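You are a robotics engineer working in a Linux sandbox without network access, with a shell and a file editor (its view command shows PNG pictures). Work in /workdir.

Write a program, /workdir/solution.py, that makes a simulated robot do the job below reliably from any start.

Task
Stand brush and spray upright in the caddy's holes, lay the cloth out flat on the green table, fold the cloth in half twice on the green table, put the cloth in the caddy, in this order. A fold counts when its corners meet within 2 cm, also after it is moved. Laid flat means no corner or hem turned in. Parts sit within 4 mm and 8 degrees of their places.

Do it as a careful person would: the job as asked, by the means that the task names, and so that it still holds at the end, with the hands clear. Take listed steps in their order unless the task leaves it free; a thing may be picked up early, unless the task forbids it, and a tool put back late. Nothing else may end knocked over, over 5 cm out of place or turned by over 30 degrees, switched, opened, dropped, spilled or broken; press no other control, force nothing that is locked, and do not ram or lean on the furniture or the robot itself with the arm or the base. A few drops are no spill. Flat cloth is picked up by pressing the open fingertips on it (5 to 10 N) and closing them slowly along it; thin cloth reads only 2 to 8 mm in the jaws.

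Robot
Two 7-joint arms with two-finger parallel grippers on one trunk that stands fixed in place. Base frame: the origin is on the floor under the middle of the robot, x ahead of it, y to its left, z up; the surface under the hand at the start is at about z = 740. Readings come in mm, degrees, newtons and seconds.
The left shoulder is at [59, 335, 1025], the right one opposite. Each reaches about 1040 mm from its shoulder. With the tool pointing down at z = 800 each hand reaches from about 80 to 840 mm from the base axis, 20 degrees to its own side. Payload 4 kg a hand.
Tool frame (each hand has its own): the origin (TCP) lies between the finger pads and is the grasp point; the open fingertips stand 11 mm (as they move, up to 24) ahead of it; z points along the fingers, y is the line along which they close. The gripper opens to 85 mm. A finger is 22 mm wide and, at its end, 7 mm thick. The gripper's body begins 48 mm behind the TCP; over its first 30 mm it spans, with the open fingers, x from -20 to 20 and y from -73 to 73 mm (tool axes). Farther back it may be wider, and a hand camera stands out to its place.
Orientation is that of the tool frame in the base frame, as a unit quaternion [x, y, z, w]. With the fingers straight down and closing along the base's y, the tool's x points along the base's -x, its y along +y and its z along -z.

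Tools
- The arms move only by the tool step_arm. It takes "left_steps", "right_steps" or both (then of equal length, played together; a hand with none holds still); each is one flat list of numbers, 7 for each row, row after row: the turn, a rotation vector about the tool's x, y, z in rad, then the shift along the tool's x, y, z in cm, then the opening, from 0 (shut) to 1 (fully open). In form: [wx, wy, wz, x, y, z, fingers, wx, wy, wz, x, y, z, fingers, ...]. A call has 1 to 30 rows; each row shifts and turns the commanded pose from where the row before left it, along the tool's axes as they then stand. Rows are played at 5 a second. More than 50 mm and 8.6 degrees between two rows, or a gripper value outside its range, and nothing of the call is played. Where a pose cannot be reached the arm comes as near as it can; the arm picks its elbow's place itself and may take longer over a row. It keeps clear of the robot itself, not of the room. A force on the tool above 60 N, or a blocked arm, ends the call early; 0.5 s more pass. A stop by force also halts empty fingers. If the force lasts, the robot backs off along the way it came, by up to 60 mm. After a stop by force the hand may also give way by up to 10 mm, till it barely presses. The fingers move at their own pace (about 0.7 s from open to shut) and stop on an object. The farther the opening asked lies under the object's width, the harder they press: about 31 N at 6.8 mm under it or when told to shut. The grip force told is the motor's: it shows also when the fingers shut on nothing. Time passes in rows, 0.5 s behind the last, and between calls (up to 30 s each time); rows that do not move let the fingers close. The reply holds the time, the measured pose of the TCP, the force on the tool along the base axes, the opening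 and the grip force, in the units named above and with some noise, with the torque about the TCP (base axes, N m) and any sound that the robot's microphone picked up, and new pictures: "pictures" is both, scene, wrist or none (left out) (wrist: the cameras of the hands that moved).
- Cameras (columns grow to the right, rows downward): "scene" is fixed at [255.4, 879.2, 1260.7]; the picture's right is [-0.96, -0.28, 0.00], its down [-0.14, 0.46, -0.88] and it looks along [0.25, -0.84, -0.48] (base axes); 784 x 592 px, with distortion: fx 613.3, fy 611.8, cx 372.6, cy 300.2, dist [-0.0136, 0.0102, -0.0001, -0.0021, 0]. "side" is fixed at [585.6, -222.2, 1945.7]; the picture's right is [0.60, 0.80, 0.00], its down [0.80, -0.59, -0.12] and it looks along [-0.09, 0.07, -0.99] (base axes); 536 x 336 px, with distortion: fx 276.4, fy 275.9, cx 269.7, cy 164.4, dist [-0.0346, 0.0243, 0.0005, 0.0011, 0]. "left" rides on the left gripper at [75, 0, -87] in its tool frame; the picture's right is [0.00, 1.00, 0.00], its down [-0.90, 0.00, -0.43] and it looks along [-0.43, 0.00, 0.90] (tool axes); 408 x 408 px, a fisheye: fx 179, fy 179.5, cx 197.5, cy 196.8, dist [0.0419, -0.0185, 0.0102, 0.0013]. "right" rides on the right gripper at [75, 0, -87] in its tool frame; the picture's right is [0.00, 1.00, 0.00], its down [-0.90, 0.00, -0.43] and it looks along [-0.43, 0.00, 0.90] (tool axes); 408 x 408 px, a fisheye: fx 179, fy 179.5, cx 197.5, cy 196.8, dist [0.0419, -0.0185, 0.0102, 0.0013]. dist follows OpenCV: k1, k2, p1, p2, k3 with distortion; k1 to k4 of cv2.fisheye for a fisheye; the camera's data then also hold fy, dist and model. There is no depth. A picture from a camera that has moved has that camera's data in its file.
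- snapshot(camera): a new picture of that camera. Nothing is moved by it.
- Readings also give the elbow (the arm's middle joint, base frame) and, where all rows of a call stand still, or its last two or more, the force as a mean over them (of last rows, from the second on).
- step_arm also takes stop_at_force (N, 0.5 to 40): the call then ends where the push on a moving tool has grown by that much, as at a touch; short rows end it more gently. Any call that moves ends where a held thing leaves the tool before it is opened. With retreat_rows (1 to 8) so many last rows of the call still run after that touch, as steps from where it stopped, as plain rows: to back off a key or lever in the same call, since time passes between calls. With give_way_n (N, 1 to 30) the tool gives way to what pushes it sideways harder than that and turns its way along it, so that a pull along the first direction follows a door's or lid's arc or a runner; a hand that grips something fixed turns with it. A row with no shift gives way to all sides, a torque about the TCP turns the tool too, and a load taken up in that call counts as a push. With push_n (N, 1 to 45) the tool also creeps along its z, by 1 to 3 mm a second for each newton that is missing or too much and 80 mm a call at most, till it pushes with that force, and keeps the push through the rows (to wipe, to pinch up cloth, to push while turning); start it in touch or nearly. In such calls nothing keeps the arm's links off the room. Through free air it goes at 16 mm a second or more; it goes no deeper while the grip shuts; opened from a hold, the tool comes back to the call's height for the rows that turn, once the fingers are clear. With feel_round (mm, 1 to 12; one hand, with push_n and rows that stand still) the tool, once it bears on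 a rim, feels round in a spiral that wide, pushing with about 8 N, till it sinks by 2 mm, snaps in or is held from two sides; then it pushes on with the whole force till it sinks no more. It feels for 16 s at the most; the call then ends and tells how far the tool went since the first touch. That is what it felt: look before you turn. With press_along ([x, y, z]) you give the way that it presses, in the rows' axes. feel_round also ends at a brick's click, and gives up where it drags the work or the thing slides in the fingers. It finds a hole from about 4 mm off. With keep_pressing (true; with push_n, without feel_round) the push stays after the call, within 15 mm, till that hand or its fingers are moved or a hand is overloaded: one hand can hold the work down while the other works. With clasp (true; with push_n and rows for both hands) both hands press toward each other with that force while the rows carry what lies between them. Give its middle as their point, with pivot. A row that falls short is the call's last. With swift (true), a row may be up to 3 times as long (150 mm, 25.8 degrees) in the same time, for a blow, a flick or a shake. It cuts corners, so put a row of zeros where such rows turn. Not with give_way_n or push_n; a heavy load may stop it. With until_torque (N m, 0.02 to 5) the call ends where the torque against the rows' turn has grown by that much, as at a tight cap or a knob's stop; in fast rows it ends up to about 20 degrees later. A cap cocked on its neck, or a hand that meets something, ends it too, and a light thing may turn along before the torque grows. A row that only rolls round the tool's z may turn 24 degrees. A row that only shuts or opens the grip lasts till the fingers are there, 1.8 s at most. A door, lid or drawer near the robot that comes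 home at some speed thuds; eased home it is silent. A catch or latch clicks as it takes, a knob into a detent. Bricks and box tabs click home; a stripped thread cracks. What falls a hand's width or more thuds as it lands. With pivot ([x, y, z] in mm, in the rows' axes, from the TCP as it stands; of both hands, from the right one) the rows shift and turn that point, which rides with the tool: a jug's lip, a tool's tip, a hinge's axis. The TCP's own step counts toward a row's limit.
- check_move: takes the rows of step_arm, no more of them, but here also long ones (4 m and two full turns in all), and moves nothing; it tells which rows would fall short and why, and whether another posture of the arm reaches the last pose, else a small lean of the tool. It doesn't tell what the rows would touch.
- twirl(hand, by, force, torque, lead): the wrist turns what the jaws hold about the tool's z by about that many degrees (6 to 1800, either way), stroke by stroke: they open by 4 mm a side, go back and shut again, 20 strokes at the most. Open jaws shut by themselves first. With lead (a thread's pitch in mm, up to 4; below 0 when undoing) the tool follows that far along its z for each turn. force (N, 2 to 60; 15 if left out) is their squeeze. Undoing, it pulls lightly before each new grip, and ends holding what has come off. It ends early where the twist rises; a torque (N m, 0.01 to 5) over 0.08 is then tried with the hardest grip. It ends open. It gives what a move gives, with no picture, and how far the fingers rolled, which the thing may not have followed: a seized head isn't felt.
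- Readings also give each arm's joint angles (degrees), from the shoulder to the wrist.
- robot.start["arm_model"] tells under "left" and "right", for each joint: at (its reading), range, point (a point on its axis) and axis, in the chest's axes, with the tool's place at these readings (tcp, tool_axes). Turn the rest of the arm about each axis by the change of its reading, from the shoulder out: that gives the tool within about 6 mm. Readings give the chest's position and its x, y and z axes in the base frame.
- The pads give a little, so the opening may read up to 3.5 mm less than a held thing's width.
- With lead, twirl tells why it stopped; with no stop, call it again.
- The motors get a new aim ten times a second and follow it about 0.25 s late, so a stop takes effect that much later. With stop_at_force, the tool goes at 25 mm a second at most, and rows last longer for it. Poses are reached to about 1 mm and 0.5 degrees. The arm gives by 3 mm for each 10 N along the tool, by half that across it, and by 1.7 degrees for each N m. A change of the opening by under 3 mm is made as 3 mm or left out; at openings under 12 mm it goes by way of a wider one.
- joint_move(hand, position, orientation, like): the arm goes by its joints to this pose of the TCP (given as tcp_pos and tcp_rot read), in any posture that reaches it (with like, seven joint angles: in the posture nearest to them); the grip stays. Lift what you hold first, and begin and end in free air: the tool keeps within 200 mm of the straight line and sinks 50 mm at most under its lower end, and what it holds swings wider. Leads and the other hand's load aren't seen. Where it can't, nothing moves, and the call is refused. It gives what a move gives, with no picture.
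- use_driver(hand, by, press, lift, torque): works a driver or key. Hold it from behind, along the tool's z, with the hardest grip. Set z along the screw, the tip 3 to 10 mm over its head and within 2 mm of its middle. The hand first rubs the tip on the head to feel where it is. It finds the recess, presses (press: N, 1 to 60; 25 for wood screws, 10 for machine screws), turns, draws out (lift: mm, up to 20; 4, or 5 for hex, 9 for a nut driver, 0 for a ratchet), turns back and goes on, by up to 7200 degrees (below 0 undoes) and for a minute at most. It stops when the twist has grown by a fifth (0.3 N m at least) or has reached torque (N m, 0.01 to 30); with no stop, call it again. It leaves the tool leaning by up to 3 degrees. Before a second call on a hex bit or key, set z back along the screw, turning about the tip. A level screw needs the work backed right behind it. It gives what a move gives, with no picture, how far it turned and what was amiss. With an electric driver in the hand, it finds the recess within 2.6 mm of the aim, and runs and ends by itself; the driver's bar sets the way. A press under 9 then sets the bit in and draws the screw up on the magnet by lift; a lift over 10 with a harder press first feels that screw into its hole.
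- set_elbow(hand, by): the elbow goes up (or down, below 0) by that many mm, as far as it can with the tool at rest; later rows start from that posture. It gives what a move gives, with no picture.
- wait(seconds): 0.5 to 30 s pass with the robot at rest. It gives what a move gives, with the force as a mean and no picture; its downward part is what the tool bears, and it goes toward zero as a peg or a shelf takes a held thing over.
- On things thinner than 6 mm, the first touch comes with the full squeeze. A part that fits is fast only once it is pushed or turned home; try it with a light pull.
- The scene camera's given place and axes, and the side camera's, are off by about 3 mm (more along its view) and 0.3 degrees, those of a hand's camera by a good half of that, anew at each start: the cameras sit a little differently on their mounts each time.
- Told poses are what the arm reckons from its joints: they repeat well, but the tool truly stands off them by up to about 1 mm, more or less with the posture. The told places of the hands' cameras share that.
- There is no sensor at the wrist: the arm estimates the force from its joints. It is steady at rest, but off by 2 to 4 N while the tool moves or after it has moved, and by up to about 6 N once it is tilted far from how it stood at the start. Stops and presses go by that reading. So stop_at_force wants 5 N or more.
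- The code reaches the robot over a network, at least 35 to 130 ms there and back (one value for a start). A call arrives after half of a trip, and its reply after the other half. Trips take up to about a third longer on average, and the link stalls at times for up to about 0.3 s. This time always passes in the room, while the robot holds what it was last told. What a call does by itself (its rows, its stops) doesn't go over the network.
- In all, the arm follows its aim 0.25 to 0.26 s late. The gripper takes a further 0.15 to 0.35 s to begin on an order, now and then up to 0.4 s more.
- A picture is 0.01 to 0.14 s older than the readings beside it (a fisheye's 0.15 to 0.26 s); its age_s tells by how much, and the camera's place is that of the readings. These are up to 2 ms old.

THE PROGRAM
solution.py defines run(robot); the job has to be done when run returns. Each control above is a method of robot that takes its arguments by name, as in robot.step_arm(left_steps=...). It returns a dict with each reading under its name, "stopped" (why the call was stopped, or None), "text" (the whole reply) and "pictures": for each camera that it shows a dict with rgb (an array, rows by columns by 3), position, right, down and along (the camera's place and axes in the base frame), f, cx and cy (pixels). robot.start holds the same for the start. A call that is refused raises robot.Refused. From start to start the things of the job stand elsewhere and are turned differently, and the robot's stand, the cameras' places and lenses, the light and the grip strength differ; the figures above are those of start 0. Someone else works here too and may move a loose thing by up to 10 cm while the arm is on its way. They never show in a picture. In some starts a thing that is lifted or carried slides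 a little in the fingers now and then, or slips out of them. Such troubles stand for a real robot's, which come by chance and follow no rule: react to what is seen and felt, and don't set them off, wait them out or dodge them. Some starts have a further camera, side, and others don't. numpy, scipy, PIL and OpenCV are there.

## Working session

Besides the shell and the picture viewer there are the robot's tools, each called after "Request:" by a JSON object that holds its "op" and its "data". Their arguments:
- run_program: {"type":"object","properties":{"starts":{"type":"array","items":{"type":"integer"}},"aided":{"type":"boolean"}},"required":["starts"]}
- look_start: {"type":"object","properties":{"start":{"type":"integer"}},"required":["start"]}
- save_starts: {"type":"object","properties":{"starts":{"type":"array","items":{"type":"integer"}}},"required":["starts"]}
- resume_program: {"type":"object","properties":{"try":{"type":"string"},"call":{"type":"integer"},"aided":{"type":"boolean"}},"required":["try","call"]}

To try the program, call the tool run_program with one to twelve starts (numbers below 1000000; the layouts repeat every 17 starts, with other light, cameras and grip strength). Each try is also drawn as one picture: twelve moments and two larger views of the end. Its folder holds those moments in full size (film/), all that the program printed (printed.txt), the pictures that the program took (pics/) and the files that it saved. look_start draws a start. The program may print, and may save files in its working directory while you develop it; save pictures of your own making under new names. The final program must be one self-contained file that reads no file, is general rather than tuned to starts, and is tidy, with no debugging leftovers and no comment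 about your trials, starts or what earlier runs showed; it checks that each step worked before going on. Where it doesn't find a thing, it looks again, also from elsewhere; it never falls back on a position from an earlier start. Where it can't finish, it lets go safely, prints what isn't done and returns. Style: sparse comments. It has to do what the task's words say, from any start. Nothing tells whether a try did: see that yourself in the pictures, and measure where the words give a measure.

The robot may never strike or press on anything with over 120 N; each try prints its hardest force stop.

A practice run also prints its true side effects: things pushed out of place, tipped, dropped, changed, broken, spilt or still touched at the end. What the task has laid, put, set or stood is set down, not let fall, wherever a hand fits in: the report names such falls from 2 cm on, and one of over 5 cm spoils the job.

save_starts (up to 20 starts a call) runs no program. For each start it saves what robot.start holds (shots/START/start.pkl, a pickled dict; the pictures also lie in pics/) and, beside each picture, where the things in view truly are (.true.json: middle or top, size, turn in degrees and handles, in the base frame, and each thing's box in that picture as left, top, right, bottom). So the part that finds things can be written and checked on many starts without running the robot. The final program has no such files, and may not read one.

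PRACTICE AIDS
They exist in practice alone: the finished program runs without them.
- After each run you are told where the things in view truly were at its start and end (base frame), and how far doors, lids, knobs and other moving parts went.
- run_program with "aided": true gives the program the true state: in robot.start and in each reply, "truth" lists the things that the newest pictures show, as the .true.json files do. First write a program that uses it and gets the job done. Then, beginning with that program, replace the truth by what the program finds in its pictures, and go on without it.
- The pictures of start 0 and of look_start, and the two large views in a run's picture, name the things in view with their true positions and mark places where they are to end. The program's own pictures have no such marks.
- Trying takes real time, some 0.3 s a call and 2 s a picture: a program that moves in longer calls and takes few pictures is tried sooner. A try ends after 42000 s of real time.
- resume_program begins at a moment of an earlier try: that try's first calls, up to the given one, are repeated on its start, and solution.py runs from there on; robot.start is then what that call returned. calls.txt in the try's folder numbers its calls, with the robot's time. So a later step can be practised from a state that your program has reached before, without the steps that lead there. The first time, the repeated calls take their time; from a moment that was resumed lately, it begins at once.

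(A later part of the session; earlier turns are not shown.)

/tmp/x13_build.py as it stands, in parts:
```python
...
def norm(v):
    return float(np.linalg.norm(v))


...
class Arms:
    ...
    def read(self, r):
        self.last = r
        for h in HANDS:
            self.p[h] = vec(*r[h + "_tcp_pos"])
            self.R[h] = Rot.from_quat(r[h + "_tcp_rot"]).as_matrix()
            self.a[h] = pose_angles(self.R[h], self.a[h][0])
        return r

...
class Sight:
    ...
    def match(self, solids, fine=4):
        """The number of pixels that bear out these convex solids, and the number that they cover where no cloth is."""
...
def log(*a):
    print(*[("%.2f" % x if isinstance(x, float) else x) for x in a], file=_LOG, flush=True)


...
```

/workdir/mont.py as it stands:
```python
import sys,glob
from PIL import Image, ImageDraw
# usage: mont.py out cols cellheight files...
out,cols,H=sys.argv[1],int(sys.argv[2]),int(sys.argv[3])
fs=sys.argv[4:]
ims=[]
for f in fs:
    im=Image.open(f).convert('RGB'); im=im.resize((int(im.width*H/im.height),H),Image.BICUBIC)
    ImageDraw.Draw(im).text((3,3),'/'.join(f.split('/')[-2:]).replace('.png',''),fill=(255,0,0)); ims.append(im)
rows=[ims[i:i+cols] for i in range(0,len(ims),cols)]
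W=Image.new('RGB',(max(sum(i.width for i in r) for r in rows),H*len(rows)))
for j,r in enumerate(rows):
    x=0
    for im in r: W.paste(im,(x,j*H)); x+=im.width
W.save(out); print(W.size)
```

```bash
cd /workdir; sed -n '/== 11 first/,$p' runs/045_start89/log.txt | cut -c1-230 | head -70; echo; sed -n '/== 25 first/,$p' runs/045_start92/log.txt | cut -c1-260 | head -50
```

```text
== 11 first call=128 t=286.2 real=2322 true [[452, 159, 741], [462, 155, 741], [468, -162, 742], [453, -153, 750]] top 757.0 open 0.51
     area 0.491 whole False [[604.7 155.6] a87 r[149, 297] b3.1 w0.89]
  #129 t=290.8  | l [584.7, 133.9, 784.5] F[-1.5, -1.2, -1.3] w40.5 g0.1 j[12, 51, -16, 80, 16, 52, -76] | r [399.6, -329.6, 1039.6] F[-1.0, -0.2, -0.9] w26.5 g0.0 j[-13, 6, -14, 102, 2, 72, -61]
  #130 t=291.6  | l [583.7, 134.5, 766.5] F[-1.7, -0.1, -2.1] w40.8 g0.1 j[12, 52, -15, 81, 16, 49, -76]
  #131 t=294.5 {'push_n': 7} | l [584.3, 134.8, 766.9] F[-3.0, 1.7, 7.7] w8.5 g2.0 j[12, 52, -15, 81, 16, 48, -76]
  #132 t=301.0  | l [583.9, 135.4, 767.1] F[-2.3, -0.9, 2.1] w3.1 g6.2 j[12, 52, -15, 81, 16, 48, -76]
   weak 3.1:6
  #133 t=302.4  | l [584.0, 135.1, 767.1] F[-1.9, -0.8, 2.1] w2.4 g19.6 j[12, 52, -15, 81, 16, 48, -76]
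   pinched 2.4:19
  #134 t=307.7  | l [514.2, 31.6, 1282.1] F[-1.6, 0.5, -0.7] w2.4 g19.7 j[30, 27, -8, 30, 4, 106, -124] | r [572.2, -85.6, 990.2] F[1.6, -0.6, -3.0] w85.3 g0.1 j[-16, 66, -34, 59, -39, 92, -63]
  #135 t=308.9  | r [571.6, -84.9, 990.5] F[1.8, -0.4, -2.5] w85.3 g0.1 j[-16, 66, -34, 59, -39, 91, -63]
  #137 t=311.4  | r [488.2, -91.9, 1033.5] F[2.3, 2.2, -3.4] w85.3 g0.0 j[-43, 42, -50, 122, -79, 45, -31]
== 12 hang call=138 t=311.4 real=2753 true [[518, 46, 1155], [538, 49, 1157], [512, 5, 952], [510, -50, 973]] top 1266.0 open 0.1
   tip [516.8   9.6 952.2]
  #139 t=314.8  | r [516.4, 3.3, 980.8] F[2.6, -0.6, -2.5] w2.4 g19.9 j[-25, 54, -47, 108, -73, 41, -33]
  #140 t=319.5  | l [400.6, 329.8, 1039.7] F[-2.5, 0.0, -2.2] w40.5 g0.1 j[-2, 6, -2, 102, 0, 72, -60]
  #141 t=326.1  | l [571.1, 94.9, 989.4] F[-0.8, -2.9, -9.6] w85.3 g0.1 j[-14, 64, -25, 59, -45, 95, -59] | r [512.0, -19.6, 1282.5] F[-1.5, 2.0, -0.9] w2.4 g19.8 j[37, 23, 6, 36, -3, 100, -124]
  #142 t=327.4  | l [571.2, 95.2, 990.4] F[-1.1, -3.4, -8.5] w85.3 g0.1 j[-14, 64, -25, 59, -45, 96, -59]
  #144 t=329.2  | l [571.6, 94.7, 1090.8] F[0.0, -4.9, -9.0] w85.3 g0.1 j[-14, 57, -27, 54, -48, 101, -69]
  #146 t=331.7  | l [488.3, 101.3, 1065.3] F[-2.9, -5.2, -7.6] w85.3 g0.1 j[-33, 30, -31, 120, -82, 60, -36]
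== 13 hang call=147 t=331.7 real=3139 true [[506, -73, 1044], [522, -62, 1036], [518, -41, 1261], [503, -35, 1320]] top 1321.0 open 0.11
   tip [489.3  43.5 994.6]
  #148 t=336.6  | l [491.6, 45.7, 1023.2] F[-2.2, -2.5, -9.0] w2.7 g8.5 j[-24, 40, -32, 113, -76, 58, -35]
  #149 t=341.0  | r [402.1, -329.1, 1039.5] F[-1.8, 1.5, -2.4] w40.5 g0.0 j[10, 5, 11, 102, -1, 72, -58]
  #150 t=347.8  | l [513.3, 28.0, 1283.0] F[-4.3, 1.7, -2.2] w2.7 g8.6 j[32, 27, -5, 28, 4, 107, -125] | r [571.0, -85.9, 989.4] F[1.3, -0.5, -4.1] w85.3 g0.1 j[-8, 62, -12, 59, -55, 100, -55]
  #151 t=349.1  | r [571.1, -85.1, 989.7] F[-0.6, -0.8, -2.8] w85.3 g0.1 j[-8, 63, -12, 59, -55, 100, -55]
  #153 t=350.7  | r [571.1, -83.8, 1078.6] F[1.0, -0.8, -3.7] w85.3 g0.1 j[-8, 56, -13, 55, -57, 104, -65]
  #155 t=353.2  | r [488.4, -92.5, 1079.4] F[2.0, 1.7, -3.2] w85.3 g0.1 j[-19, 25, -13, 120, -85, 70, -37]
== 14 hang call=156 t=353.2 real=3490 true [[502, 16, 1154], [513, 26, 1151], [557, 47, 999], [525, 37, 1004]] top 1302.0 open 0.1
   tip [560.5  45.  998.6]
  #157 t=360.7  | r [556.1, 35.2, 1027.0] F[0.9, -0.6, -1.2] w16.7 g11.0 j[-3, 42, -17, 99, -85, 61, -42]
  #158 t=364.6  | l [399.7, 331.2, 1040.7] F[0.0, -0.7, -1.5] w40.1 g0.0 j[0, 5, 0, 102, 0, 73, -60]
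  #159 t=370.5  | l [570.0, 93.5, 990.0] F[-0.9, -3.6, -8.4] w85.3 g0.0 j[-13, 64, -23, 59, -46, 96, -59] | r [511.3, -19.2, 1282.3] F[-0.3, 1.3, -1.5] w10.5 g15.0 j[40, 23, 13, 37, -7, 99, -122]
  #160 t=371.7  | l [571.7, 95.4, 990.3] F[-1.1, -2.6, -6.7] w85.3 g0.2 j[-13, 64, -23, 59, -47, 96, -58]
  #162 t=373.6  | l [572.3, 94.6, 1098.4] F[-1.5, -4.8, -9.2] w85.3 g0.1 j[-13, 57, -25, 53, -50, 102, -70]
  #164 t=376.1  | l [488.0, 101.9, 1071.3] F[-2.5, -3.4, -7.0] w85.3 g0.1 j[-31, 28, -28, 120, -82, 62, -37]
== 15 hang call=165 t=376.1 real=3884 true [[533, 35, 1000], [510, 30, 1003], [527, -60, 1223], [539, -43, 1214]] top 1340.0 open 0.1
   tip [ 530.    32.  1001.4]
  #166 t=380.4  | l [528.6, 34.4, 1029.9] F[-3.4, -3.2, -6.6] w2.4 g20.0 j[-20, 42, -29, 106, -76, 60, -40]
  #167 t=384.1  | r [401.5, -328.4, 1038.5] F[2.5, 9.1, -1.8] w41.1 g3.1 j[16, 6, 18, 102, -1, 73, -58]
  #168 t=387.2  | l [486.2, 94.0, 797.6] F[-0.9, 1.0, -2.8] w0.0 g15.8 j[35, 40, 14, 100, -20, 40, -105] stopped in row 12 (left hand): the held thing left the tool; the commanded pose is now the measured one
  #169 t=389.7  | l [485.4, 98.1, 852.3] F[-3.0, -0.3, -1.6] w25.8 g0.1 j[37, 35, 16, 98, -18, 47, -107]
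  #170 t=393.4  | l [551.2, 0.7, 1072.8] F[-1.1, 0.7, -1.2] w85.3 g0.0 j[33, 42, -3, 40, 2, 98, -35] | r [400.4, -330.0, 1039.6] F[-1.9, -1.9, -1.4] w40.5 g0.1 j[16, 5, 18, 102, -2, 72, -57]
  #172 t=396.4  | l [400.7, 329.9, 1040.2] F[-2.8, 0.6, -1.1] w85.3 g0.0 j[12, 5, 14, 102, -1, 73, -58] | r [298.5, -366.7, 1072.7] F[-0.9, 1.3, -0.8] w85.3 g0.1 j[15, -10, 20, 110, 4, 80, 3]
  #174 t=399.4  | l [405.4, 199.8, 1073.1] F[-3.3, -1.0, 1.0] w85.3 g0.1 j[21, 8, 1, 92, 0, 79, -21] | r [400.1, -331.2, 1040.8] F[-1.4, -0.2, -2.2] w85.3 g0.1 j[14, 5, 16, 102, -1, 73, -58]
  #176 t=402.3  | l [401.0, 329.9, 1039.0] F[-2.5, 0.2, -0.5] w85.3 g0.0 j[11, 5, 13, 102, -2, 72, -58] | r [340.9, -395.5, 1072.6] F[-0.6, 0.8, -1.2] w85.3 g0.0 j[7, -3, 19, 105, 1, 78, 12]
   stage? area 0.045 stray 23.4 skew 1.0 whole False [ 13.6  35.3 152.  154.9] gaps [ 51.  61. 216. 227. 234. 234.] open 0.10
TROUBLE the cloth is out of reach
  #179 t=405.1  | l [399.9, 329.7, 1039.9] F[-2.7, 2.1, -0.2] w85.3 g0.1 j[11, 5, 13, 102, -2, 72, -58] | r [400.2, -330.0, 1039.7] F[-1.4, -1.9, -2.3] w85.3 g0.1 j[12, 5, 14, 102, -1, 73, -58]
end real 4192.54 t 405.10 done 2

== 25 first call=248 t=526.1 real=4866 true [[341, -157, 754], [338, -154, 741], [346, 163, 741], [345, 153, 743]] top 764.0 open 0.49
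     area 0.510 whole True [[ 338.7 -157. ] a94 r[153, 309] b3.1 w0.81] [[ 491.2 -152.9] a86 r[213, 149] b3.0 w0.89] [[495.2 153.3] a80 r[149, 125] b3.8 w0.61] [[346.9 160.9] a101 r[37, 149] b2.3 w0.31]
  #249 t=529.9  | l [400.1, 329.1, 1038.9] F[0.7, 0.0, 0.9] w85.1 g0.1 j[25, 5, 27, 103, -2, 72, -56] | r [469.5, -132.3, 783.7] F[-1.6, 0.8, 1.8] w41.3 g0.1 j[30, 40, 7, 104, -8, 36, -61]
  #250 t=531.3  | r [468.9, -132.5, 766.5] F[0.1, 1.1, 1.3] w36.8 g0.3 j[30, 42, 7, 105, -8, 34, -62]
  #251 t=534.4 {'push_n': 7} | r [469.7, -132.1, 766.9] F[-1.7, 0.1, 5.4] w9.6 g1.2 j[30, 42, 7, 105, -8, 33, -62]
  #252 t=540.7  | r [469.4, -132.3, 767.4] F[-1.6, 0.4, 0.1] w3.2 g5.6 j[30, 42, 7, 105, -8, 34, -62]
   weak 3.2:5
  #253 t=542.1  | r [469.5, -132.3, 767.0] F[-1.9, 0.2, 2.2] w2.6 g28.7 j[30, 42, 7, 105, -8, 34, -62]
   pinched 2.6:28
  #254 t=547.3  | l [572.1, 95.6, 990.5] F[0.1, -0.3, -1.4] w84.8 g0.1 j[-3, 61, 1, 60, -63, 106, -52] | r [513.3, -19.7, 1282.1] F[-2.2, -0.5, 0.8] w1.9 g28.7 j[43, 24, 21, 36, -12, 101, -120]
  #255 t=548.5  | l [570.6, 95.0, 990.5] F[0.4, -0.4, -1.3] w84.8 g0.0 j[-3, 61, 1, 60, -63, 106, -51]
  #257 t=550.9  | l [489.7, 102.7, 1021.2] F[-0.3, 0.1, -2.3] w85.1 g0.0 j[-11, 33, -1, 123, -88, 75, -25]
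== 26 hang call=258 t=550.9 real=5084 true [[479, -18, 1162], [529, -47, 1116], [547, -37, 939], [492, 14, 972]] top 1266.0 open 0.1
   tip [545.4 -33.5 940.2]
  #259 t=558.1  | l [541.7, -24.2, 968.4] F[-1.1, 0.2, 0.3] w6.7 g14.8 j[2, 46, -6, 104, -90, 68, -31]
  #260 t=561.1  | l [715.1, 145.7, 1052.8] F[-1.9, -0.9, -1.1] w3.5 g26.7 j[24, 47, 28, 38, -22, 87, -98] | r [716.7, -123.7, 1054.2] F[-2.2, 0.8, 1.5] w1.9 g28.9 j[23, 48, 20, 33, -16, 88, -102]
  #261 t=563.1 {'stop_at_force': 5} | l [716.1, 163.4, 1053.7] F[1.1, -4.5, 0.6] w3.5 g26.7 j[21, 50, 27, 30, -22, 94, -98] | r [715.5, -142.6, 1053.8] F[-2.7, 2.7, 1.9] w1.9 g29.3 j[21, 47, 20, 36, -16, 87, -100] stopped in row 5 (left hand): the force on the
   taut 298.64 of 307.09
  #262 t=566.5  | l [343.6, 158.2, 770.4] F[2.7, -2.9, 0.1] w3.2 g26.9 j[44, 34, 17, 129, -28, 21, -93] | r [344.2, -140.0, 769.4] F[-0.6, 2.0, 2.6] w1.9 g28.8 j[43, 34, 13, 127, -20, 21, -104]
  #263 t=568.9  | r [344.9, -139.8, 824.7] F[-1.5, -0.3, -1.4] w30.1 g0.1 j[48, 26, 18, 124, -15, 32, -108]
  #264 t=571.4  | r [440.8, 32.3, 981.8] F[-0.8, -0.4, 0.8] w85.1 g0.0 j[49, 32, 10, 74, -6, 74, -84]
== 27 tent call=265 t=571.4 real=5340 true [[405, -56, 741], [468, -204, 741], [582, 90, 747], [342, 172, 819]] top 833.0 open 0.69
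     area 0.848 whole False [[ 468.9 -200.4] a95 r[309, 177] b1.7 w0.86] [[583.6  92.6] a95 r[265, 309] b0.8 w0.85]
  #266 t=574.7  | r [559.8, 80.7, 784.7] F[-2.4, 0.8, 2.2] w40.3 g0.0 j[37, 60, -6, 56, 6, 64, -16]
  #267 t=575.5  | r [558.7, 79.8, 767.2] F[-3.1, -0.6, 1.1] w40.6 g0.1 j[37, 62, -6, 57, 6, 62, -16]
  #268 t=579.2 {'push_n': 7} | r [558.6, 81.6, 765.9] F[-1.7, 0.5, 7.4] w7.7 g0.3 j[37, 62, -6, 57, 6, 61, -16]
  #269 t=585.7  | r [557.7, 80.6, 765.8] F[-1.6, 1.5, 3.4] w3.2 g13.0 j[37, 61, -6, 58, 6, 61, -16]
   pinched 3.2:13
  #270 t=589.9  | l [298.7, 115.4, 1079.3] F[0.8, -4.3, 0.0] w1.9 g26.9 j[64, 1, 23, 99, -1, 80, -61] | r [300.5, -115.6, 1079.2] F[-1.0, 4.4, 0.8] w3.2 g12.5 j[43, 2, 2, 99, 0, 80, -85]
  #271 t=591.0 {'stop_at_force': 5} | l [299.0, 115.4, 1079.8] F[0.2, -4.5, -1.6] w1.9 g28.0 j[64, 1, 23, 99, -1, 80, -60] | r [299.4, -116.7, 1079.4] F[-1.8, 5.2, 1.6] w3.2 g12.2 j[43, 1, 2, 99, 0, 80, -84] stopped in row 3 (right hand): the force on the tool
   taut 226.91 of 275.00
  #272 t=595.7  | l [581.1, 115.5, 791.6] F[-1.4, -3.0, 0.9] w1.9 g27.9 j[33, 50, 19, 81, -18, 52, -29] | r [581.0, -115.5, 791.0] F[-3.6, 3.2, 1.2] w3.2 g12.5 j[25, 50, 4, 80, -4, 52, -63]
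  #273 t=597.0  | l [553.2, 114.9, 768.2] F[0.8, -2.7, 1.6] w1.9 g27.3 j[34, 50, 18, 87, -19, 47, -29] | r [552.2, -114.8, 767.6] F[-1.2, 3.3, 2.5] w3.2 g12.5 j[26, 49, 4, 87, -4, 45, -64]
  #274 t=599.2  | l [553.1, 116.3, 823.4] F[1.6, -0.8, -1.8] w25.0 g0.1 j[35, 45, 21, 85, -18, 53, -30] | r [552.7, -115.6, 821.5] F[-1.6, -0.3, -0.1] w25.9 g0.0 j[26, 44, 5, 85, -4, 52, -64]
  #275 t=602.0  | l [434.7, 0.2, 1072.3] F[0.2, -1.4, 1.0] w85.1 g0.0 j[51, 26, 17, 68, -8, 87, -35] | r [400.5, -331.0, 1039.4] F[0.0, 1.0, 0.6] w25.9 g0.0 j[12, 5, 14, 102, -1, 72, -58]
  #277 t=604.3  | l [249.6, 34.0, 1072.2] F[0.2, 0.4, -0.3] w85.1 g0.1 j[67, 6, 11, 96, -1, 79, -56] | r [400.2, -330.1, 1039.4] F[-0.7, -0.5, 0.9] w25.9 g0.0 j[12, 5, 14, 102, -1, 72, -58]
   stage? area 0.157 stray 20.1 skew 10.7 whole False [ 57.1  93.1 212.1 219.6] gaps [ 57. 121. 163. 248. 281. 400.] open 0.12
== 28 end0 call=279 t=604.3 real=5712 true [[270, 40, 863], [224, 54, 707], [244, 74, 825], [237, 75, 1106]] top 1126.0 open 0.12
     area 0.174 whole False
TROUBLE cap
  #280 t=607.9  | l [400.0, 329.3, 1039.8] F[0.7, -1.4, 0.3] w85.1 g0.0 j[39, 6, 44, 103, -4, 72, -54] | r [400.2, -329.7, 1040.5] F[-0.7, -0.3, 0.3] w25.9 g0.0 j[12, 5, 14, 102, -1, 73, -58]
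end real 5731.46 t 607.90 done 2
```

```bash
cd /workdir; cat > /tmp/curl.py <<'E'
import re,glob,json,numpy as np
np.set_printoptions(precision=0,suppress=True,linewidth=220)
def C(l): return np.array(json.loads(re.search(r'\[\[.*?\]\]',l).group(0)),float)
rows=[]
for f in sorted(glob.glob('/workdir/runs/0[34]*_start*/log.txt')):
    L=open(f).read().split('\n'); last=None; done=False
    for i,l in enumerate(L):
        m=re.match(r'== (\d+) (\w+[-\d]*)',l)
        if not m or '[[' not in l: continue
        tag=m.group(2)
        if tag=='tent': last='T'; done=False
        elif tag.startswith('relay'): last=tag; done=False
        elif tag=='halve' and last and not done:
            c=C(l); mid=c.mean(0); z={}
            for p in c: z[('F' if p[0]>mid[0] else 'N')+('L' if p[1]>mid[1] else 'R')]=p[2]-741
            sides=np.linalg.norm(c-np.roll(c,1,0),axis=1)
            if len(z)==4: rows.append((last,f.split('/')[-2],[int(z[k]) for k in ('FL','FR','NL','NR')],sides))
            done=True
for r in sorted(rows,key=lambda r:r[0]): print(*r)
E
python3 /tmp/curl.py
```

```text
T 030_start58 [0, 1, 0, 0] [305. 312. 312. 311.]
T 030_start59 [3, 0, 0, 9] [307. 308. 310. 310.]
T 030_start60 [0, 12, 3, 0] [312. 314. 300. 311.]
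T 030_start61 [4, 0, 3, 2] [312. 312. 310. 310.]
T 030_start63 [0, 1, 5, 0] [302. 309. 314. 316.]
T 031_start65 [3, 0, 0, 0] [308. 306. 311. 310.]
T 031_start67 [1, 2, 0, 0] [312. 305. 307. 317.]
T 031_start76 [0, 1, 2, 0] [312. 311. 303. 313.]
T 037_start77 [1, 0, 0, 10] [316. 303. 299. 311.]
T 037_start79 [1, 0, 3, 2] [315. 308. 310. 311.]
T 037_start80 [3, 7, 0, 1] [305. 310. 313. 312.]
T 037_start81 [4, 1, 0, 0] [310. 301. 308. 305.]
T 037_start83 [0, 2, 1, 0] [311. 313. 312. 314.]
T 037_start84 [1, 3, 1, 8] [314. 310. 309. 314.]
T 037_start86 [0, 0, 5, 2] [314. 312. 312. 298.]
T 037_start87 [2, 2, 0, 0] [314. 312. 315. 316.]
T 045_start92 [1, 0, 5, 13] [304. 313. 313. 300.]
T 045_start93 [1, 0, 6, 0] [313. 314. 309. 312.]
T 045_start93 [0, 3, 0, 10] [312. 308. 312. 316.]
T 045_start96 [1, 0, 1, 5] [314. 315. 307. 311.]
T 045_start96 [0, 15, 9, 6] [308. 309. 307. 305.]
relay-1 031_start72 [1, 1, 3, 3] [312. 315. 308. 309.]
relay-1 037_start78 [0, 4, 0, 0] [310. 311. 310. 310.]
relay-1 037_start80 [1, 0, 0, 0] [307. 312. 313. 317.]
relay-1 037_start82 [1, 0, 0, 1] [312. 305. 313. 311.]
relay-1 037_start85 [4, 2, 0, 2] [305. 313. 310. 314.]
relay-1 037_start87 [8, 0, 4, 0] [307. 316. 309. 314.]
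relay-1 045_start104 [14, 1, 0, 0] [310. 313. 301. 317.]
relay-1 045_start90 [10, 1, 0, 0] [318. 308. 307. 306.]
relay-1 045_start90 [5, 3, 0, 0] [310. 313. 313. 303.]
relay-1 045_start94 [16, 0, 0, 4] [309. 314. 309. 307.]
relay1 031_start66 [1, 2, 3, 0] [310. 315. 308. 307.]
relay1 031_start69 [0, 0, 0, 5] [307. 306. 312. 316.]
relay1 031_start70 [1, 0, 3, 0] [309. 313. 315. 309.]
relay1 031_start73 [0, 0, 12, 1] [317. 304. 299. 312.]
relay1 031_start74 [0, 1, 0, 2] [304. 309. 317. 311.]
relay1 031_start75 [2, 2, 11, 0] [304. 317. 310. 303.]
relay1 037_start77 [3, 4, 0, 1] [311. 311. 303. 309.]
relay1 037_start78 [0, 2, 0, 0] [313. 304. 309. 313.]
relay1 037_start81 [1, 3, 11, 3] [309. 306. 311. 312.]
relay1 037_start82 [0, 3, 0, 0] [316. 312. 307. 309.]
relay1 037_start84 [3, 7, 0, 0] [311. 314. 306. 302.]
relay1 037_start88 [0, 1, 0, 1] [309. 309. 310. 317.]
relay1 037_start88 [0, 0, 2, 2] [303. 308. 311. 316.]
relay1 045_start100 [1, 0, 2, 2] [309. 316. 311. 304.]
relay1 045_start89 [3, 0, 0, 6] [309. 311. 314. 303.]
relay1 045_start92 [4, 0, 0, 12] [305. 300. 316. 306.]
relay1 045_start98 [2, 0, 0, 2] [312. 307. 304. 310.]
relay1 045_start99 [1, 0, 11, 0] [312. 304. 297. 311.]
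```

```bash
cd /workdir; cat > /tmp/st.py <<'E'
import re,glob,sys
for want in ('halve','quarter','stow'):
  print('after',want)
  for f in sorted(glob.glob('/workdir/runs/0[34]*_start*/log.txt')):
    if want!='halve' and '/045' not in f: continue
    if want=='halve' and not re.search('/0(31|37|45)',f): continue
    last=None
    for l in open(f):
        m=re.match(r'== (\d+) (\w+[-\d]*)',l)
        if m and m.group(2) not in('overhang',): last=m.group(2)
        if 'stage?' in l and last==want:
            print('  ',f.split('/')[-2],l.strip()[7:]); last=None
E
python3 /tmp/st.py
```

```text
after halve
   031_start65 area 0.477 stray 7.2 skew 1.8 whole True [140.6 156.4 309.6 322.8] gaps [ 15.  16. 302. 314. 317. 329.] open 0.49
   031_start66 area 0.493 stray 6.1 skew 2.6 whole True [151.2 155.9 310.5 323.9] gaps [  8.  11. 306. 313. 316. 323.] open 0.50
   031_start67 area 0.493 stray 4.7 skew 0.7 whole True [155.6 155.9 312.8 319.6] gaps [  6.  12. 305. 311. 316. 322.] open 0.50
   031_start69 area 0.481 stray 4.3 skew 1.2 whole True [153.8 153.9 306.2 315.3] gaps [  6.   7. 311. 315. 317. 321.] open 0.50
   031_start70 area 0.498 stray 6.9 skew 2.1 whole True [152.3 155.8 316.1 321.9] gaps [ 11.  14. 307. 315. 317. 325.] open 0.51
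   031_start72 area 0.494 stray 2.6 skew 3.1 whole True [153.2 154.6 315.9 320.8] gaps [  9.  11. 308. 313. 317. 322.] open 0.51
   031_start73 area 0.484 stray 5.1 skew 3.3 whole True [148.4 155.  310.7 316.4] gaps [  7.  22. 302. 304. 318. 320.] open 0.51
   031_start74 area 0.479 stray 6.5 skew 7.4 whole True [154.4 155.1 312.5 314.6] gaps [  6.   7. 312. 314. 316. 318.] open 0.49
   031_start75 area 0.488 stray 4.0 skew 0.6 whole True [154.5 155.3 310.3 316.3] gaps [  2.  18. 305. 307. 317. 319.] open 0.51
   031_start76 area 0.497 stray 4.6 skew 3.2 whole True [154.6 157.8 315.2 319.7] gaps [  7.   8. 309. 313. 317. 321.] open 0.50
   037_start77 area 0.495 stray 5.0 skew 3.8 whole True [153.2 156.4 310.2 321. ] gaps [  6.  25. 299. 303. 318. 322.] open 0.50
   037_start77 area 0.492 stray 13.7 skew 4.0 whole True [145.4 166.9 308.5 315.4] gaps [ 29.  29. 290. 301. 317. 328.] open 0.50
   037_start78 area 0.510 stray 16.2 skew 12.6 whole True [150.7 166.4 311.6 313.4] gaps [ 18.  35. 297. 316. 316. 334.] open 0.52
   037_start78 area 0.485 stray 5.9 skew 1.3 whole True [150.7 155.8 314.7 314.9] gaps [  5.  11. 308. 310. 315. 317.] open 0.49
   037_start79 area 0.490 stray 5.1 skew 1.0 whole True [155.4 157.1 312.5 320.7] gaps [ 11.  11. 307. 312. 317. 322.] open 0.50
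   037_start80 area 0.501 stray 2.9 skew 0.2 whole True [154.1 158.  317.8 320.5] gaps [  4.   6. 313. 316. 318. 321.] open 0.50
   037_start80 area 0.483 stray 7.9 skew 10.0 whole True [144.5 157.6 309.  316.5] gaps [  7.  10. 312. 314. 315. 317.] open 0.49
   037_start81 area 0.472 stray 8.4 skew 6.8 whole True [139.3 148.7 311.8 319.4] gaps [  9.  19. 306. 307. 319. 321.] open 0.49
   037_start81 area 0.503 stray 16.8 skew 9.6 whole True [139.8 162.6 312.3 313.4] gaps [ 24.  37. 293. 313. 316. 334.] open 0.51
   037_start82 area 0.494 stray 7.1 skew 5.2 whole True [152.6 153.6 310.3 322.3] gaps [ 10.  16. 306. 315. 316. 325.] open 0.51
   037_start82 area 0.465 stray 7.5 skew 3.8 whole True [144.9 153.6 310.5 313. ] gaps [  2.  18. 313. 313. 317. 317.] open 0.48
   037_start83 area 0.490 stray 3.3 skew 1.3 whole True [155.7 157.4 312.6 318.1] gaps [  5.   6. 314. 316. 316. 318.] open 0.50
   037_start84 area 0.494 stray 9.2 skew 7.1 whole True [154.2 158.7 308.2 315.8] gaps [  5.  15. 313. 314. 315. 316.] open 0.50
   037_start84 area 0.509 stray 7.6 skew 4.6 whole True [153.  167.1 310.5 310.6] gaps [ 10.  25. 307. 311. 316. 320.] open 0.52
   037_start85 area 0.494 stray 4.0 skew 0.1 whole True [154.1 156.3 312.3 319. ] gaps [  4.  10. 314. 317. 317. 320.] open 0.50
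   037_start86 area 0.494 stray 7.0 skew 2.3 whole True [137.5 156.5 315.1 324.7] gaps [ 11.  12. 304. 314. 315. 325.] open 0.51
   037_start87 area 0.493 stray 3.1 skew 2.8 whole True [154.4 158.  313.6 314.6] gaps [  3.   6. 315. 316. 316. 317.] open 0.51
   037_start87 area 0.493 stray 12.1 skew 15.2 whole True [155.8 162.6 309.9 313.9] gaps [ 19.  28. 300. 315. 317. 332.] open 0.51
   037_start88 area 0.490 stray 11.4 skew 3.2 whole True [147.7 164.6 311.2 314.8] gaps [  9.  28. 310. 314. 317. 322.] open 0.51
   037_start88 area 0.450 stray 5.8 skew 4.9 whole True [137.  143.4 315.7 316.5] gaps [  3.   8. 311. 312. 317. 318.] open 0.46
   045_start100 area 0.493 stray 4.3 skew 3.1 whole True [156.4 156.5 314.5 314.9] gaps [  6.   9. 310. 311. 317. 318.] open 0.51
   045_start104 area 0.492 stray 4.6 skew 2.5 whole True [152.4 156.1 315.7 319.4] gaps [  5.   6. 313. 317. 318. 322.] open 0.51
   045_start89 area 0.445 stray 31.6 skew 9.8 whole False [ 74.4 157.6 320.2 328.8] gaps [ 11.  19. 308. 312. 317. 321.] open 0.51
   045_start90 area 0.498 stray 8.2 skew 2.6 whole True [150.3 155.4 313.3 321.7] gaps [ 10.  12. 306. 312. 318. 324.] open 0.51
   045_start90 area 0.501 stray 3.0 skew 2.1 whole True [157.4 158.4 317.1 318.5] gaps [  8.  10. 309. 309. 316. 316.] open 0.51
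   045_start92 area 0.485 stray 3.4 skew 3.0 whole True [152.6 156.3 310.6 312. ] gaps [  5.  17. 307. 307. 315. 315.] open 0.50
   045_start92 area 0.463 stray 16.7 skew 2.1 whole True [148.5 152.6 306.2 318.1] gaps [ 10.  14. 307. 310. 317. 320.] open 0.49
   045_start93 area 0.494 stray 3.6 skew 2.0 whole True [154.3 156.  313.9 317.1] gaps [  6.   9. 310. 314. 315. 319.] open 0.50
   045_start93 area 0.493 stray 6.5 skew 0.7 whole True [157.  157.1 312.8 317.3] gaps [  4.  16. 311. 313. 317. 319.] open 0.50
   045_start94 area 0.486 stray 4.7 skew 0.3 whole True [155.  156.9 315.3 316.6] gaps [  8.  10. 311. 312. 317. 318.] open 0.50
   045_start96 area 0.489 stray 2.8 skew 2.5 whole True [155.5 155.6 311.5 316.8] gaps [  2.   8. 309. 311. 315. 317.] open 0.51
   045_start96 area 0.484 stray 3.5 skew 4.0 whole True [149.6 154.5 309.9 316.2] gaps [ 10.  14. 312. 313. 314. 315.] open 0.49
   045_start98 area 0.483 stray 4.2 skew 5.3 whole True [153.3 154.1 308.2 314.9] gaps [  4.   6. 310. 313. 315. 318.] open 0.51
   045_start99 area 0.498 stray 7.0 skew 0.8 whole True [148.4 156.4 312.  323.2] gaps [  8.  25. 295. 303. 316. 324.] open 0.50
after quarter
   045_start100 area 0.246 stray 2.7 skew 3.1 whole True [154.7 155.1 157.6 160.8] gaps [3. 7. 7. 8. 8. 9.] open 0.26
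   045_start104 area 0.240 stray 2.9 skew 0.8 whole True [153.3 154.2 154.7 160.8] gaps [ 5.  5.  8. 14. 19. 21.] open 0.26
   045_start90 area 0.249 stray 3.6 skew 1.2 whole True [153.5 153.8 158.  161.4] gaps [ 5. 11. 11. 28. 32. 35.] open 0.27
   045_start90 area 0.245 stray 3.1 skew 4.6 whole True [155.5 156.  156.3 161.8] gaps [ 6.  7.  7.  8. 13. 13.] open 0.27
   045_start92 area 0.240 stray 2.7 skew 3.7 whole True [151.  153.2 156.1 157.8] gaps [ 4.  8.  8. 14. 15. 18.] open 0.25
   045_start93 area 0.248 stray 3.1 skew 3.7 whole True [155.7 157.4 157.6 159.1] gaps [ 6.  8.  8.  9. 12. 13.] open 0.27
   045_start93 area 0.243 stray 2.7 skew 0.8 whole True [155.2 155.5 157.6 158.7] gaps [ 4.  5.  7. 11. 15. 16.] open 0.27
   045_start94 area 0.240 stray 2.6 skew 3.2 whole True [154.2 154.7 155.1 157.4] gaps [ 9. 10. 14. 16. 21. 27.] open 0.26
   045_start96 area 0.240 stray 3.8 skew 1.9 whole True [149.3 154.9 156.4 160.8] gaps [ 5.  5.  5.  6.  9. 11.] open 0.25
   045_start96 area 0.242 stray 2.3 skew 0.4 whole True [153.9 154.1 154.2 159.9] gaps [ 4.  5.  5.  7.  9. 13.] open 0.27
   045_start98 area 0.236 stray 3.4 skew 0.3 whole True [150.6 153.4 154.1 159.2] gaps [ 4.  7.  7.  9.  9. 15.] open 0.25
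   045_start99 area 0.253 stray 2.8 skew 0.1 whole True [154.3 158.2 162.2 164.1] gaps [ 9. 20. 20. 24. 25. 32.] open 0.27
after stow
   045_start100 area 0.245 stray 3.1 skew 3.3 whole True [152.6 155.1 157.2 161.7] gaps [ 2.  5.  6.  6.  7. 10.] open 0.26
   045_start104 area 0.236 stray 8.4 skew 10.5 whole True [138.3 151.9 158.6 162.7] gaps [ 3.  8.  9. 14. 21. 23.] open 0.25
   045_start90 area 0.251 stray 3.3 skew 0.6 whole True [154.4 157.  157.2 164.1] gaps [ 8. 11. 12. 26. 32. 33.] open 0.26
   045_start90 area 0.252 stray 5.4 skew 1.1 whole True [155.5 155.7 157.6 162.1] gaps [ 7.  9.  9.  9. 17. 17.] open 0.26
   045_start92 area 0.247 stray 2.6 skew 1.9 whole True [153.2 155.8 156.3 162.4] gaps [ 3.  4.  5. 11. 12. 14.] open 0.26
   045_start93 area 0.250 stray 2.5 skew 1.4 whole True [155.2 157.8 158.2 159.5] gaps [ 3.  7.  7.  9. 12. 12.] open 0.26
   045_start93 area 0.248 stray 2.4 skew 4.3 whole True [153.4 157.2 158.  161.1] gaps [ 4.  6.  8.  8. 12. 15.] open 0.26
   045_start94 area 0.238 stray 3.8 skew 0.7 whole True [151.4 153.9 155.4 157.7] gaps [ 8. 11. 14. 15. 23. 26.] open 0.27
   045_start94 area 0.243 stray 2.9 skew 1.3 whole True [152.1 153.3 157.6 158.5] gaps [ 7. 13. 13. 15. 24. 26.] open 0.25
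   045_start96 area 0.245 stray 8.2 skew 1.4 whole True [139.9 158.7 163.8 164.3] gaps [ 5.  5.  9. 10. 11. 14.] open 0.25
   045_start96 area 0.254 stray 5.1 skew 3.0 whole True [154.6 155.8 158.4 162.8] gaps [ 6.  6.  6.  9. 12. 15.] open 0.26
   045_start98 area 0.239 stray 2.6 skew 2.9 whole True [149.2 152.8 156.4 158.6] gaps [ 5.  5.  6.  8. 11. 13.] open 0.25
   045_start99 area 0.259 stray 2.7 skew 2.4 whole True [154.1 161.6 163.6 163.7] gaps [ 8. 18. 20. 24. 26. 32.] open 0.26
```

```bash
cd /workdir; sed -n '/== 11 wipe/,/== 12/p' runs/045_start93/log.txt | cut -c1-250; cat > /tmp/wp.py <<'E'
import re,glob,json,numpy as np
np.set_printoptions(precision=0,suppress=True,linewidth=220)
def C(l): return np.array(json.loads(re.search(r'\[\[.*?\]\]',l).group(0)),float)
out=[]
for f in sorted(glob.glob('/workdir/runs/0[34]*_start*/log.txt')):
    L=open(f).read().split('\n')
    idx=[i for i,l in enumerate(L) if l.startswith('== ') and '[[' in l]
    for i,j in zip(idx,idx[1:]):
        if ' wipe ' not in L[i] or 'hang' in L[j]: continue
        a,b=C(L[i]),C(L[j]); blk=L[i:j]
        w=[l for l in blk if "{'push_n': 6}" in l]
        if not w: continue
        m=re.search(r'\| (\w) \[([^\]]*)\]',w[0]); h=m.group(1); end=np.array(json.loads('['+m.group(2)+']'))[:2]
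        first=[l for l in blk if l.startswith('  #')][0]
        m=re.search(r'\| %s \[([^\]]*)\]'%h,first)
        if not m: continue
        st=np.array(json.loads('['+m.group(1)+']'))[:2]; d=(end-st)/np.linalg.norm(end-st)
        for k in range(4):
            off=abs((a[k,:2]-st)@[-d[1],d[0]]); al=(a[k,:2]-st)@d
            if a[k,2]>=747 and off<45 and al>-40: out.append((f.split('/')[-2],L[i][3:5],'z',a[k,2]-741,'->',b[k,2]-741,'off %.0f along %.0f len %.0f'%(off,al,np.linalg.norm(end-st))))
for o in out: print(*o)
E
python3 /tmp/wp.py
```

```text
== 11 wipe call=111 t=226.1 real=1801 true [[248, 148, 749], [551, 163, 752], [587, -140, 741], [276, -164, 741]] top 752.0 open 0.97
     area 1.044 whole True [[ 276.9 -161.4] a94 r[309, 309] b2.1 w0.90] [[ 583.5 -140. ] a90 r[309, 309] b1.8 w0.99] [[553.8 163.9] a78 r[41, 309] b2.9 w0.37] [[251.4 146.7] a84 r[309, 309] b0.3 w0.92]
   stroke 13@3
  #112 t=230.4  | l [278.3, 130.1, 770.7] F[0.2, 0.5, 0.7] w0.0 g30.6 j[35, 32, -10, 134, 18, 15, 26] | r [546.7, 145.7, 771.1] F[-0.9, -1.0, 1.7] w0.0 g31.6 j[52, 67, 23, 45, -23, 71, -121]
  #113 t=231.6 {'push_n': 15, 'keep_pressing': True} | l [278.4, 129.2, 765.3] F[-1.1, 0.5, 12.2] w0.0 g31.2 j[36, 33, -9, 134, 19, 14, 26]
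  #114 t=233.2 {'push_n': 6} | r [566.8, 147.3, 765.5] F[-4.9, -1.5, 5.8] w0.0 g31.3 j[49, 71, 23, 37, -23, 75, -122]
  #115 t=235.1  | l [278.5, 129.7, 804.2] F[-0.4, -0.7, 0.1] w40.0 g0.1 j[31, 26, -14, 132, 16, 23, 28] | r [566.7, 145.8, 807.9] F[-0.8, 0.0, -0.3] w40.0 g0.0 j[50, 68, 24, 36, -22, 79, -122]
  #116 t=238.8  | l [341.5, 0.4, 1073.2] F[-1.0, 0.4, 0.9] w85.3 g0.1 j[44, 17, -6, 81, 2, 82, -51] | r [399.9, -330.7, 1038.9] F[0.2, -1.6, -0.7] w40.0 g0.1 j[25, 5, 29, 103, -3, 73, -56]
   stage? area 0.964 stray 4.7 skew 6.8 whole True [306.3 308.1 309.1 313.2] gaps [309. 312. 313. 314. 437. 445.] open 0.98
   slack [8, 1, 4, 6, 6, 7] [1, 0, 1, -3]
== 12 halve call=118 t=238.8 real=1870 true [[250, 149, 747], [564, 166, 742], [587, -142, 741], [276, -163, 741]] top 748.0 open 0.98
030_start53 15 z 10.0 -> 2.0 off 17 along -3 len 48
030_start54 13 z 6.0 -> 4.0 off 23 along 53 len 101
030_start54 15 z 6.0 -> 5.0 off 20 along 57 len 98
030_start55 15 z 7.0 -> 0.0 off 18 along 7 len 82
030_start59 16 z 12.0 -> 9.0 off 19 along 6 len 30
030_start60 08 z 7.0 -> 4.0 off 18 along 59 len 143
030_start60 09 z 18.0 -> 12.0 off 8 along 54 len 89
030_start61 06 z 12.0 -> 5.0 off 12 along 9 len 49
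030_start62 09 z 7.0 -> 6.0 off 15 along 56 len 88
030_start63 10 z 6.0 -> 1.0 off 22 along 9 len 38
031_start65 10 z 8.0 -> 3.0 off 12 along 21 len 19
031_start66 11 z 7.0 -> 3.0 off 13 along -2 len 48
031_start68 09 z 6.0 -> 8.0 off 7 along 41 len 65
031_start68 11 z 7.0 -> 6.0 off 15 along 18 len 23
031_start68 12 z 6.0 -> 3.0 off 15 along 6 len 25
031_start70 09 z 8.0 -> 3.0 off 20 along 7 len 80
031_start71 09 z 11.0 -> 11.0 off 2 along 0 len 50
031_start71 12 z 11.0 -> 11.0 off 1 along 1 len 44
031_start71 14 z 11.0 -> 9.0 off 10 along -6 len 21
031_start75 11 z 9.0 -> 1.0 off 16 along 13 len 59
031_start75 13 z 13.0 -> 11.0 off 2 along 0 len 23
037_start77 13 z 13.0 -> 10.0 off 2 along -5 len 26
037_start79 12 z 10.0 -> 7.0 off 27 along 12 len 91
037_start79 13 z 7.0 -> 5.0 off 17 along 12 len 45
037_start79 26 z 9.0 -> 0.0 off 29 along 14 len 31
037_start80 26 z 6.0 -> 7.0 off 21 along 5 len 40
037_start80 27 z 10.0 -> 3.0 off 18 along 12 len 23
037_start81 12 z 10.0 -> 11.0 off 15 along 24 len 51
037_start81 13 z 8.0 -> 1.0 off 20 along 12 len 67
037_start81 29 z 6.0 -> 4.0 off 21 along 9 len 34
037_start82 21 z 20.0 -> 0.0 off 11 along 3 len 57
037_start82 28 z 7.0 -> 6.0 off 19 along 11 len 71
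037_start82 30 z 6.0 -> 3.0 off 13 along 12 len 48
037_start84 25 z 11.0 -> 4.0 off 21 along 11 len 55
037_start87 31 z 9.0 -> 7.0 off 19 along 17 len 30
045_start100 11 z 7.0 -> 4.0 off 19 along 10 len 67
045_start104 10 z 8.0 -> 1.0 off 16 along 7 len 66
045_start93 11 z 11.0 -> 1.0 off 17 along 6 len 20
045_start93 22 z 8.0 -> 3.0 off 16 along 16 len 29
045_start94 07 z 8.0 -> 4.0 off 19 along 5 len 40
045_start96 29 z 17.0 -> 15.0 off 14 along 10 len 22
```

```bash
cd /workdir; ls runs/045_start93/pics | tr '\n' ' ' | cut -c1-1500; echo; python3 - <<'E'
import pickle,glob,numpy as np
for f in sorted(glob.glob('shots/*/start.pkl'),key=lambda f:int(f.split('/')[1]))[:40]:
    s=pickle.load(open(f,'rb')); p=s['pictures']
    print(f.split('/')[1],np.round(p['scene']['position']),np.round(p['scene']['along'],2),round(p['scene']['f']),p['scene']['rgb'].shape,'side' in p)
E
```

```text
000_left.json 000_left.png 000_right.json 000_right.png 000_scene.json 000_scene.png 000_side.json 000_side.png 006_right.json 006_right.png 007_left.json 007_left.png 008_scene.json 008_scene.png 010_right.json 010_right.png 014_right.json 014_right.png 017_right.json 017_right.png 019_right.json 019_right.png 025_right.json 025_right.png 028_right.json 028_right.png 032_right.json 032_right.png 034_right.json 034_right.png 037_right.json 037_right.png 042_right.json 042_right.png 044_left.json 044_left.png 047_left.json 047_left.png 048_right.json 048_right.png 061_right.json 061_right.png 063_right.json 063_right.png 072_left.json 072_left.png 083_left.json 083_left.png 085_left.json 085_left.png 094_right.json 094_right.png 098_right.json 098_right.png 100_right.json 100_right.png 109_left.json 109_left.png 122_left.json 122_left.png 123_right.json 123_right.png 130_left.json 130_left.png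 131_right.json 131_right.png 133_left.json 133_left.png 136_left.json 136_left.png 138_left.json 138_left.png 139_right.json 139_right.png 146_left.json 146_left.png 147_right.json 147_right.png 149_left.json 149_left.png 160_left.json 160_left.png 161_right.json 161_right.png 163_left.json 163_left.png 171_left.json 171_left.png 176_left.json 176_left.png 181_left.json 181_left.png 184_left.json 184_left.png 185_right.json 185_right.png 188_left.json 188_left.png 195_left.json 195_left.png 199_left.json 199_left.png 203_scene.json 203_scene.png 204_right.json 204_right.png 206_right.jso

0 [ 255.  879. 1261.] [ 0.25 -0.84 -0.48] 613 (592, 784, 3) True
1 [ 150.  906. 1164.] [ 0.4  -0.83 -0.39] 627 (592, 784, 3) True
2 [ 182.  897. 1124.] [ 0.34 -0.88 -0.35] 659 (592, 784, 3) True
3 [  748. -1075.  1124.] [-0.33  0.91 -0.26] 795 (592, 784, 3) True
4 [  225. -1041.  1098.] [ 0.36  0.9  -0.24] 595 (592, 784, 3) True
5 [   86. -1103.  1138.] [ 0.46  0.84 -0.28] 635 (592, 784, 3) True
6 [ 284.  994. 1108.] [ 0.22 -0.93 -0.29] 778 (592, 784, 3) True
7 [ 512.  894. 1294.] [ 0.01 -0.88 -0.48] 662 (592, 784, 3) True
8 [ 379.  896. 1274.] [ 0.13 -0.87 -0.48] 649 (592, 784, 3) True
9 [  -42. -1330.  1150.] [ 0.47  0.86 -0.21] 815 (592, 784, 3) True
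10 [ -77. -977. 1241.] [ 0.59  0.72 -0.36] 815 (592, 784, 3) True
11 [ 382.  926. 1230.] [ 0.21 -0.88 -0.43] 777 (592, 784, 3) True
12 [ 742. -987. 1333.] [-0.27  0.79 -0.55] 638 (592, 784, 3) True
13 [  797. -1118.  1312.] [-0.27  0.82 -0.49] 714 (592, 784, 3) True
14 [ 166. 1196. 1272.] [ 0.25 -0.91 -0.33] 815 (592, 784, 3) True
15 [ 647. -982. 1271.] [-0.26  0.87 -0.42] 815 (592, 784, 3) True
16 [  -13. -1293.  1418.] [ 0.45  0.8  -0.4 ] 815 (592, 784, 3) True
```

```bash
cd /workdir; d=runs/045_start93/pics; python3 mont.py /tmp/m.png 4 450 $d/130_left.png $d/131_right.png $d/133_left.png $d/171_left.png $d/136_left.png $d/160_left.png $d/163_left.png $d/185_right.png
```

```text
(1800, 900)
```

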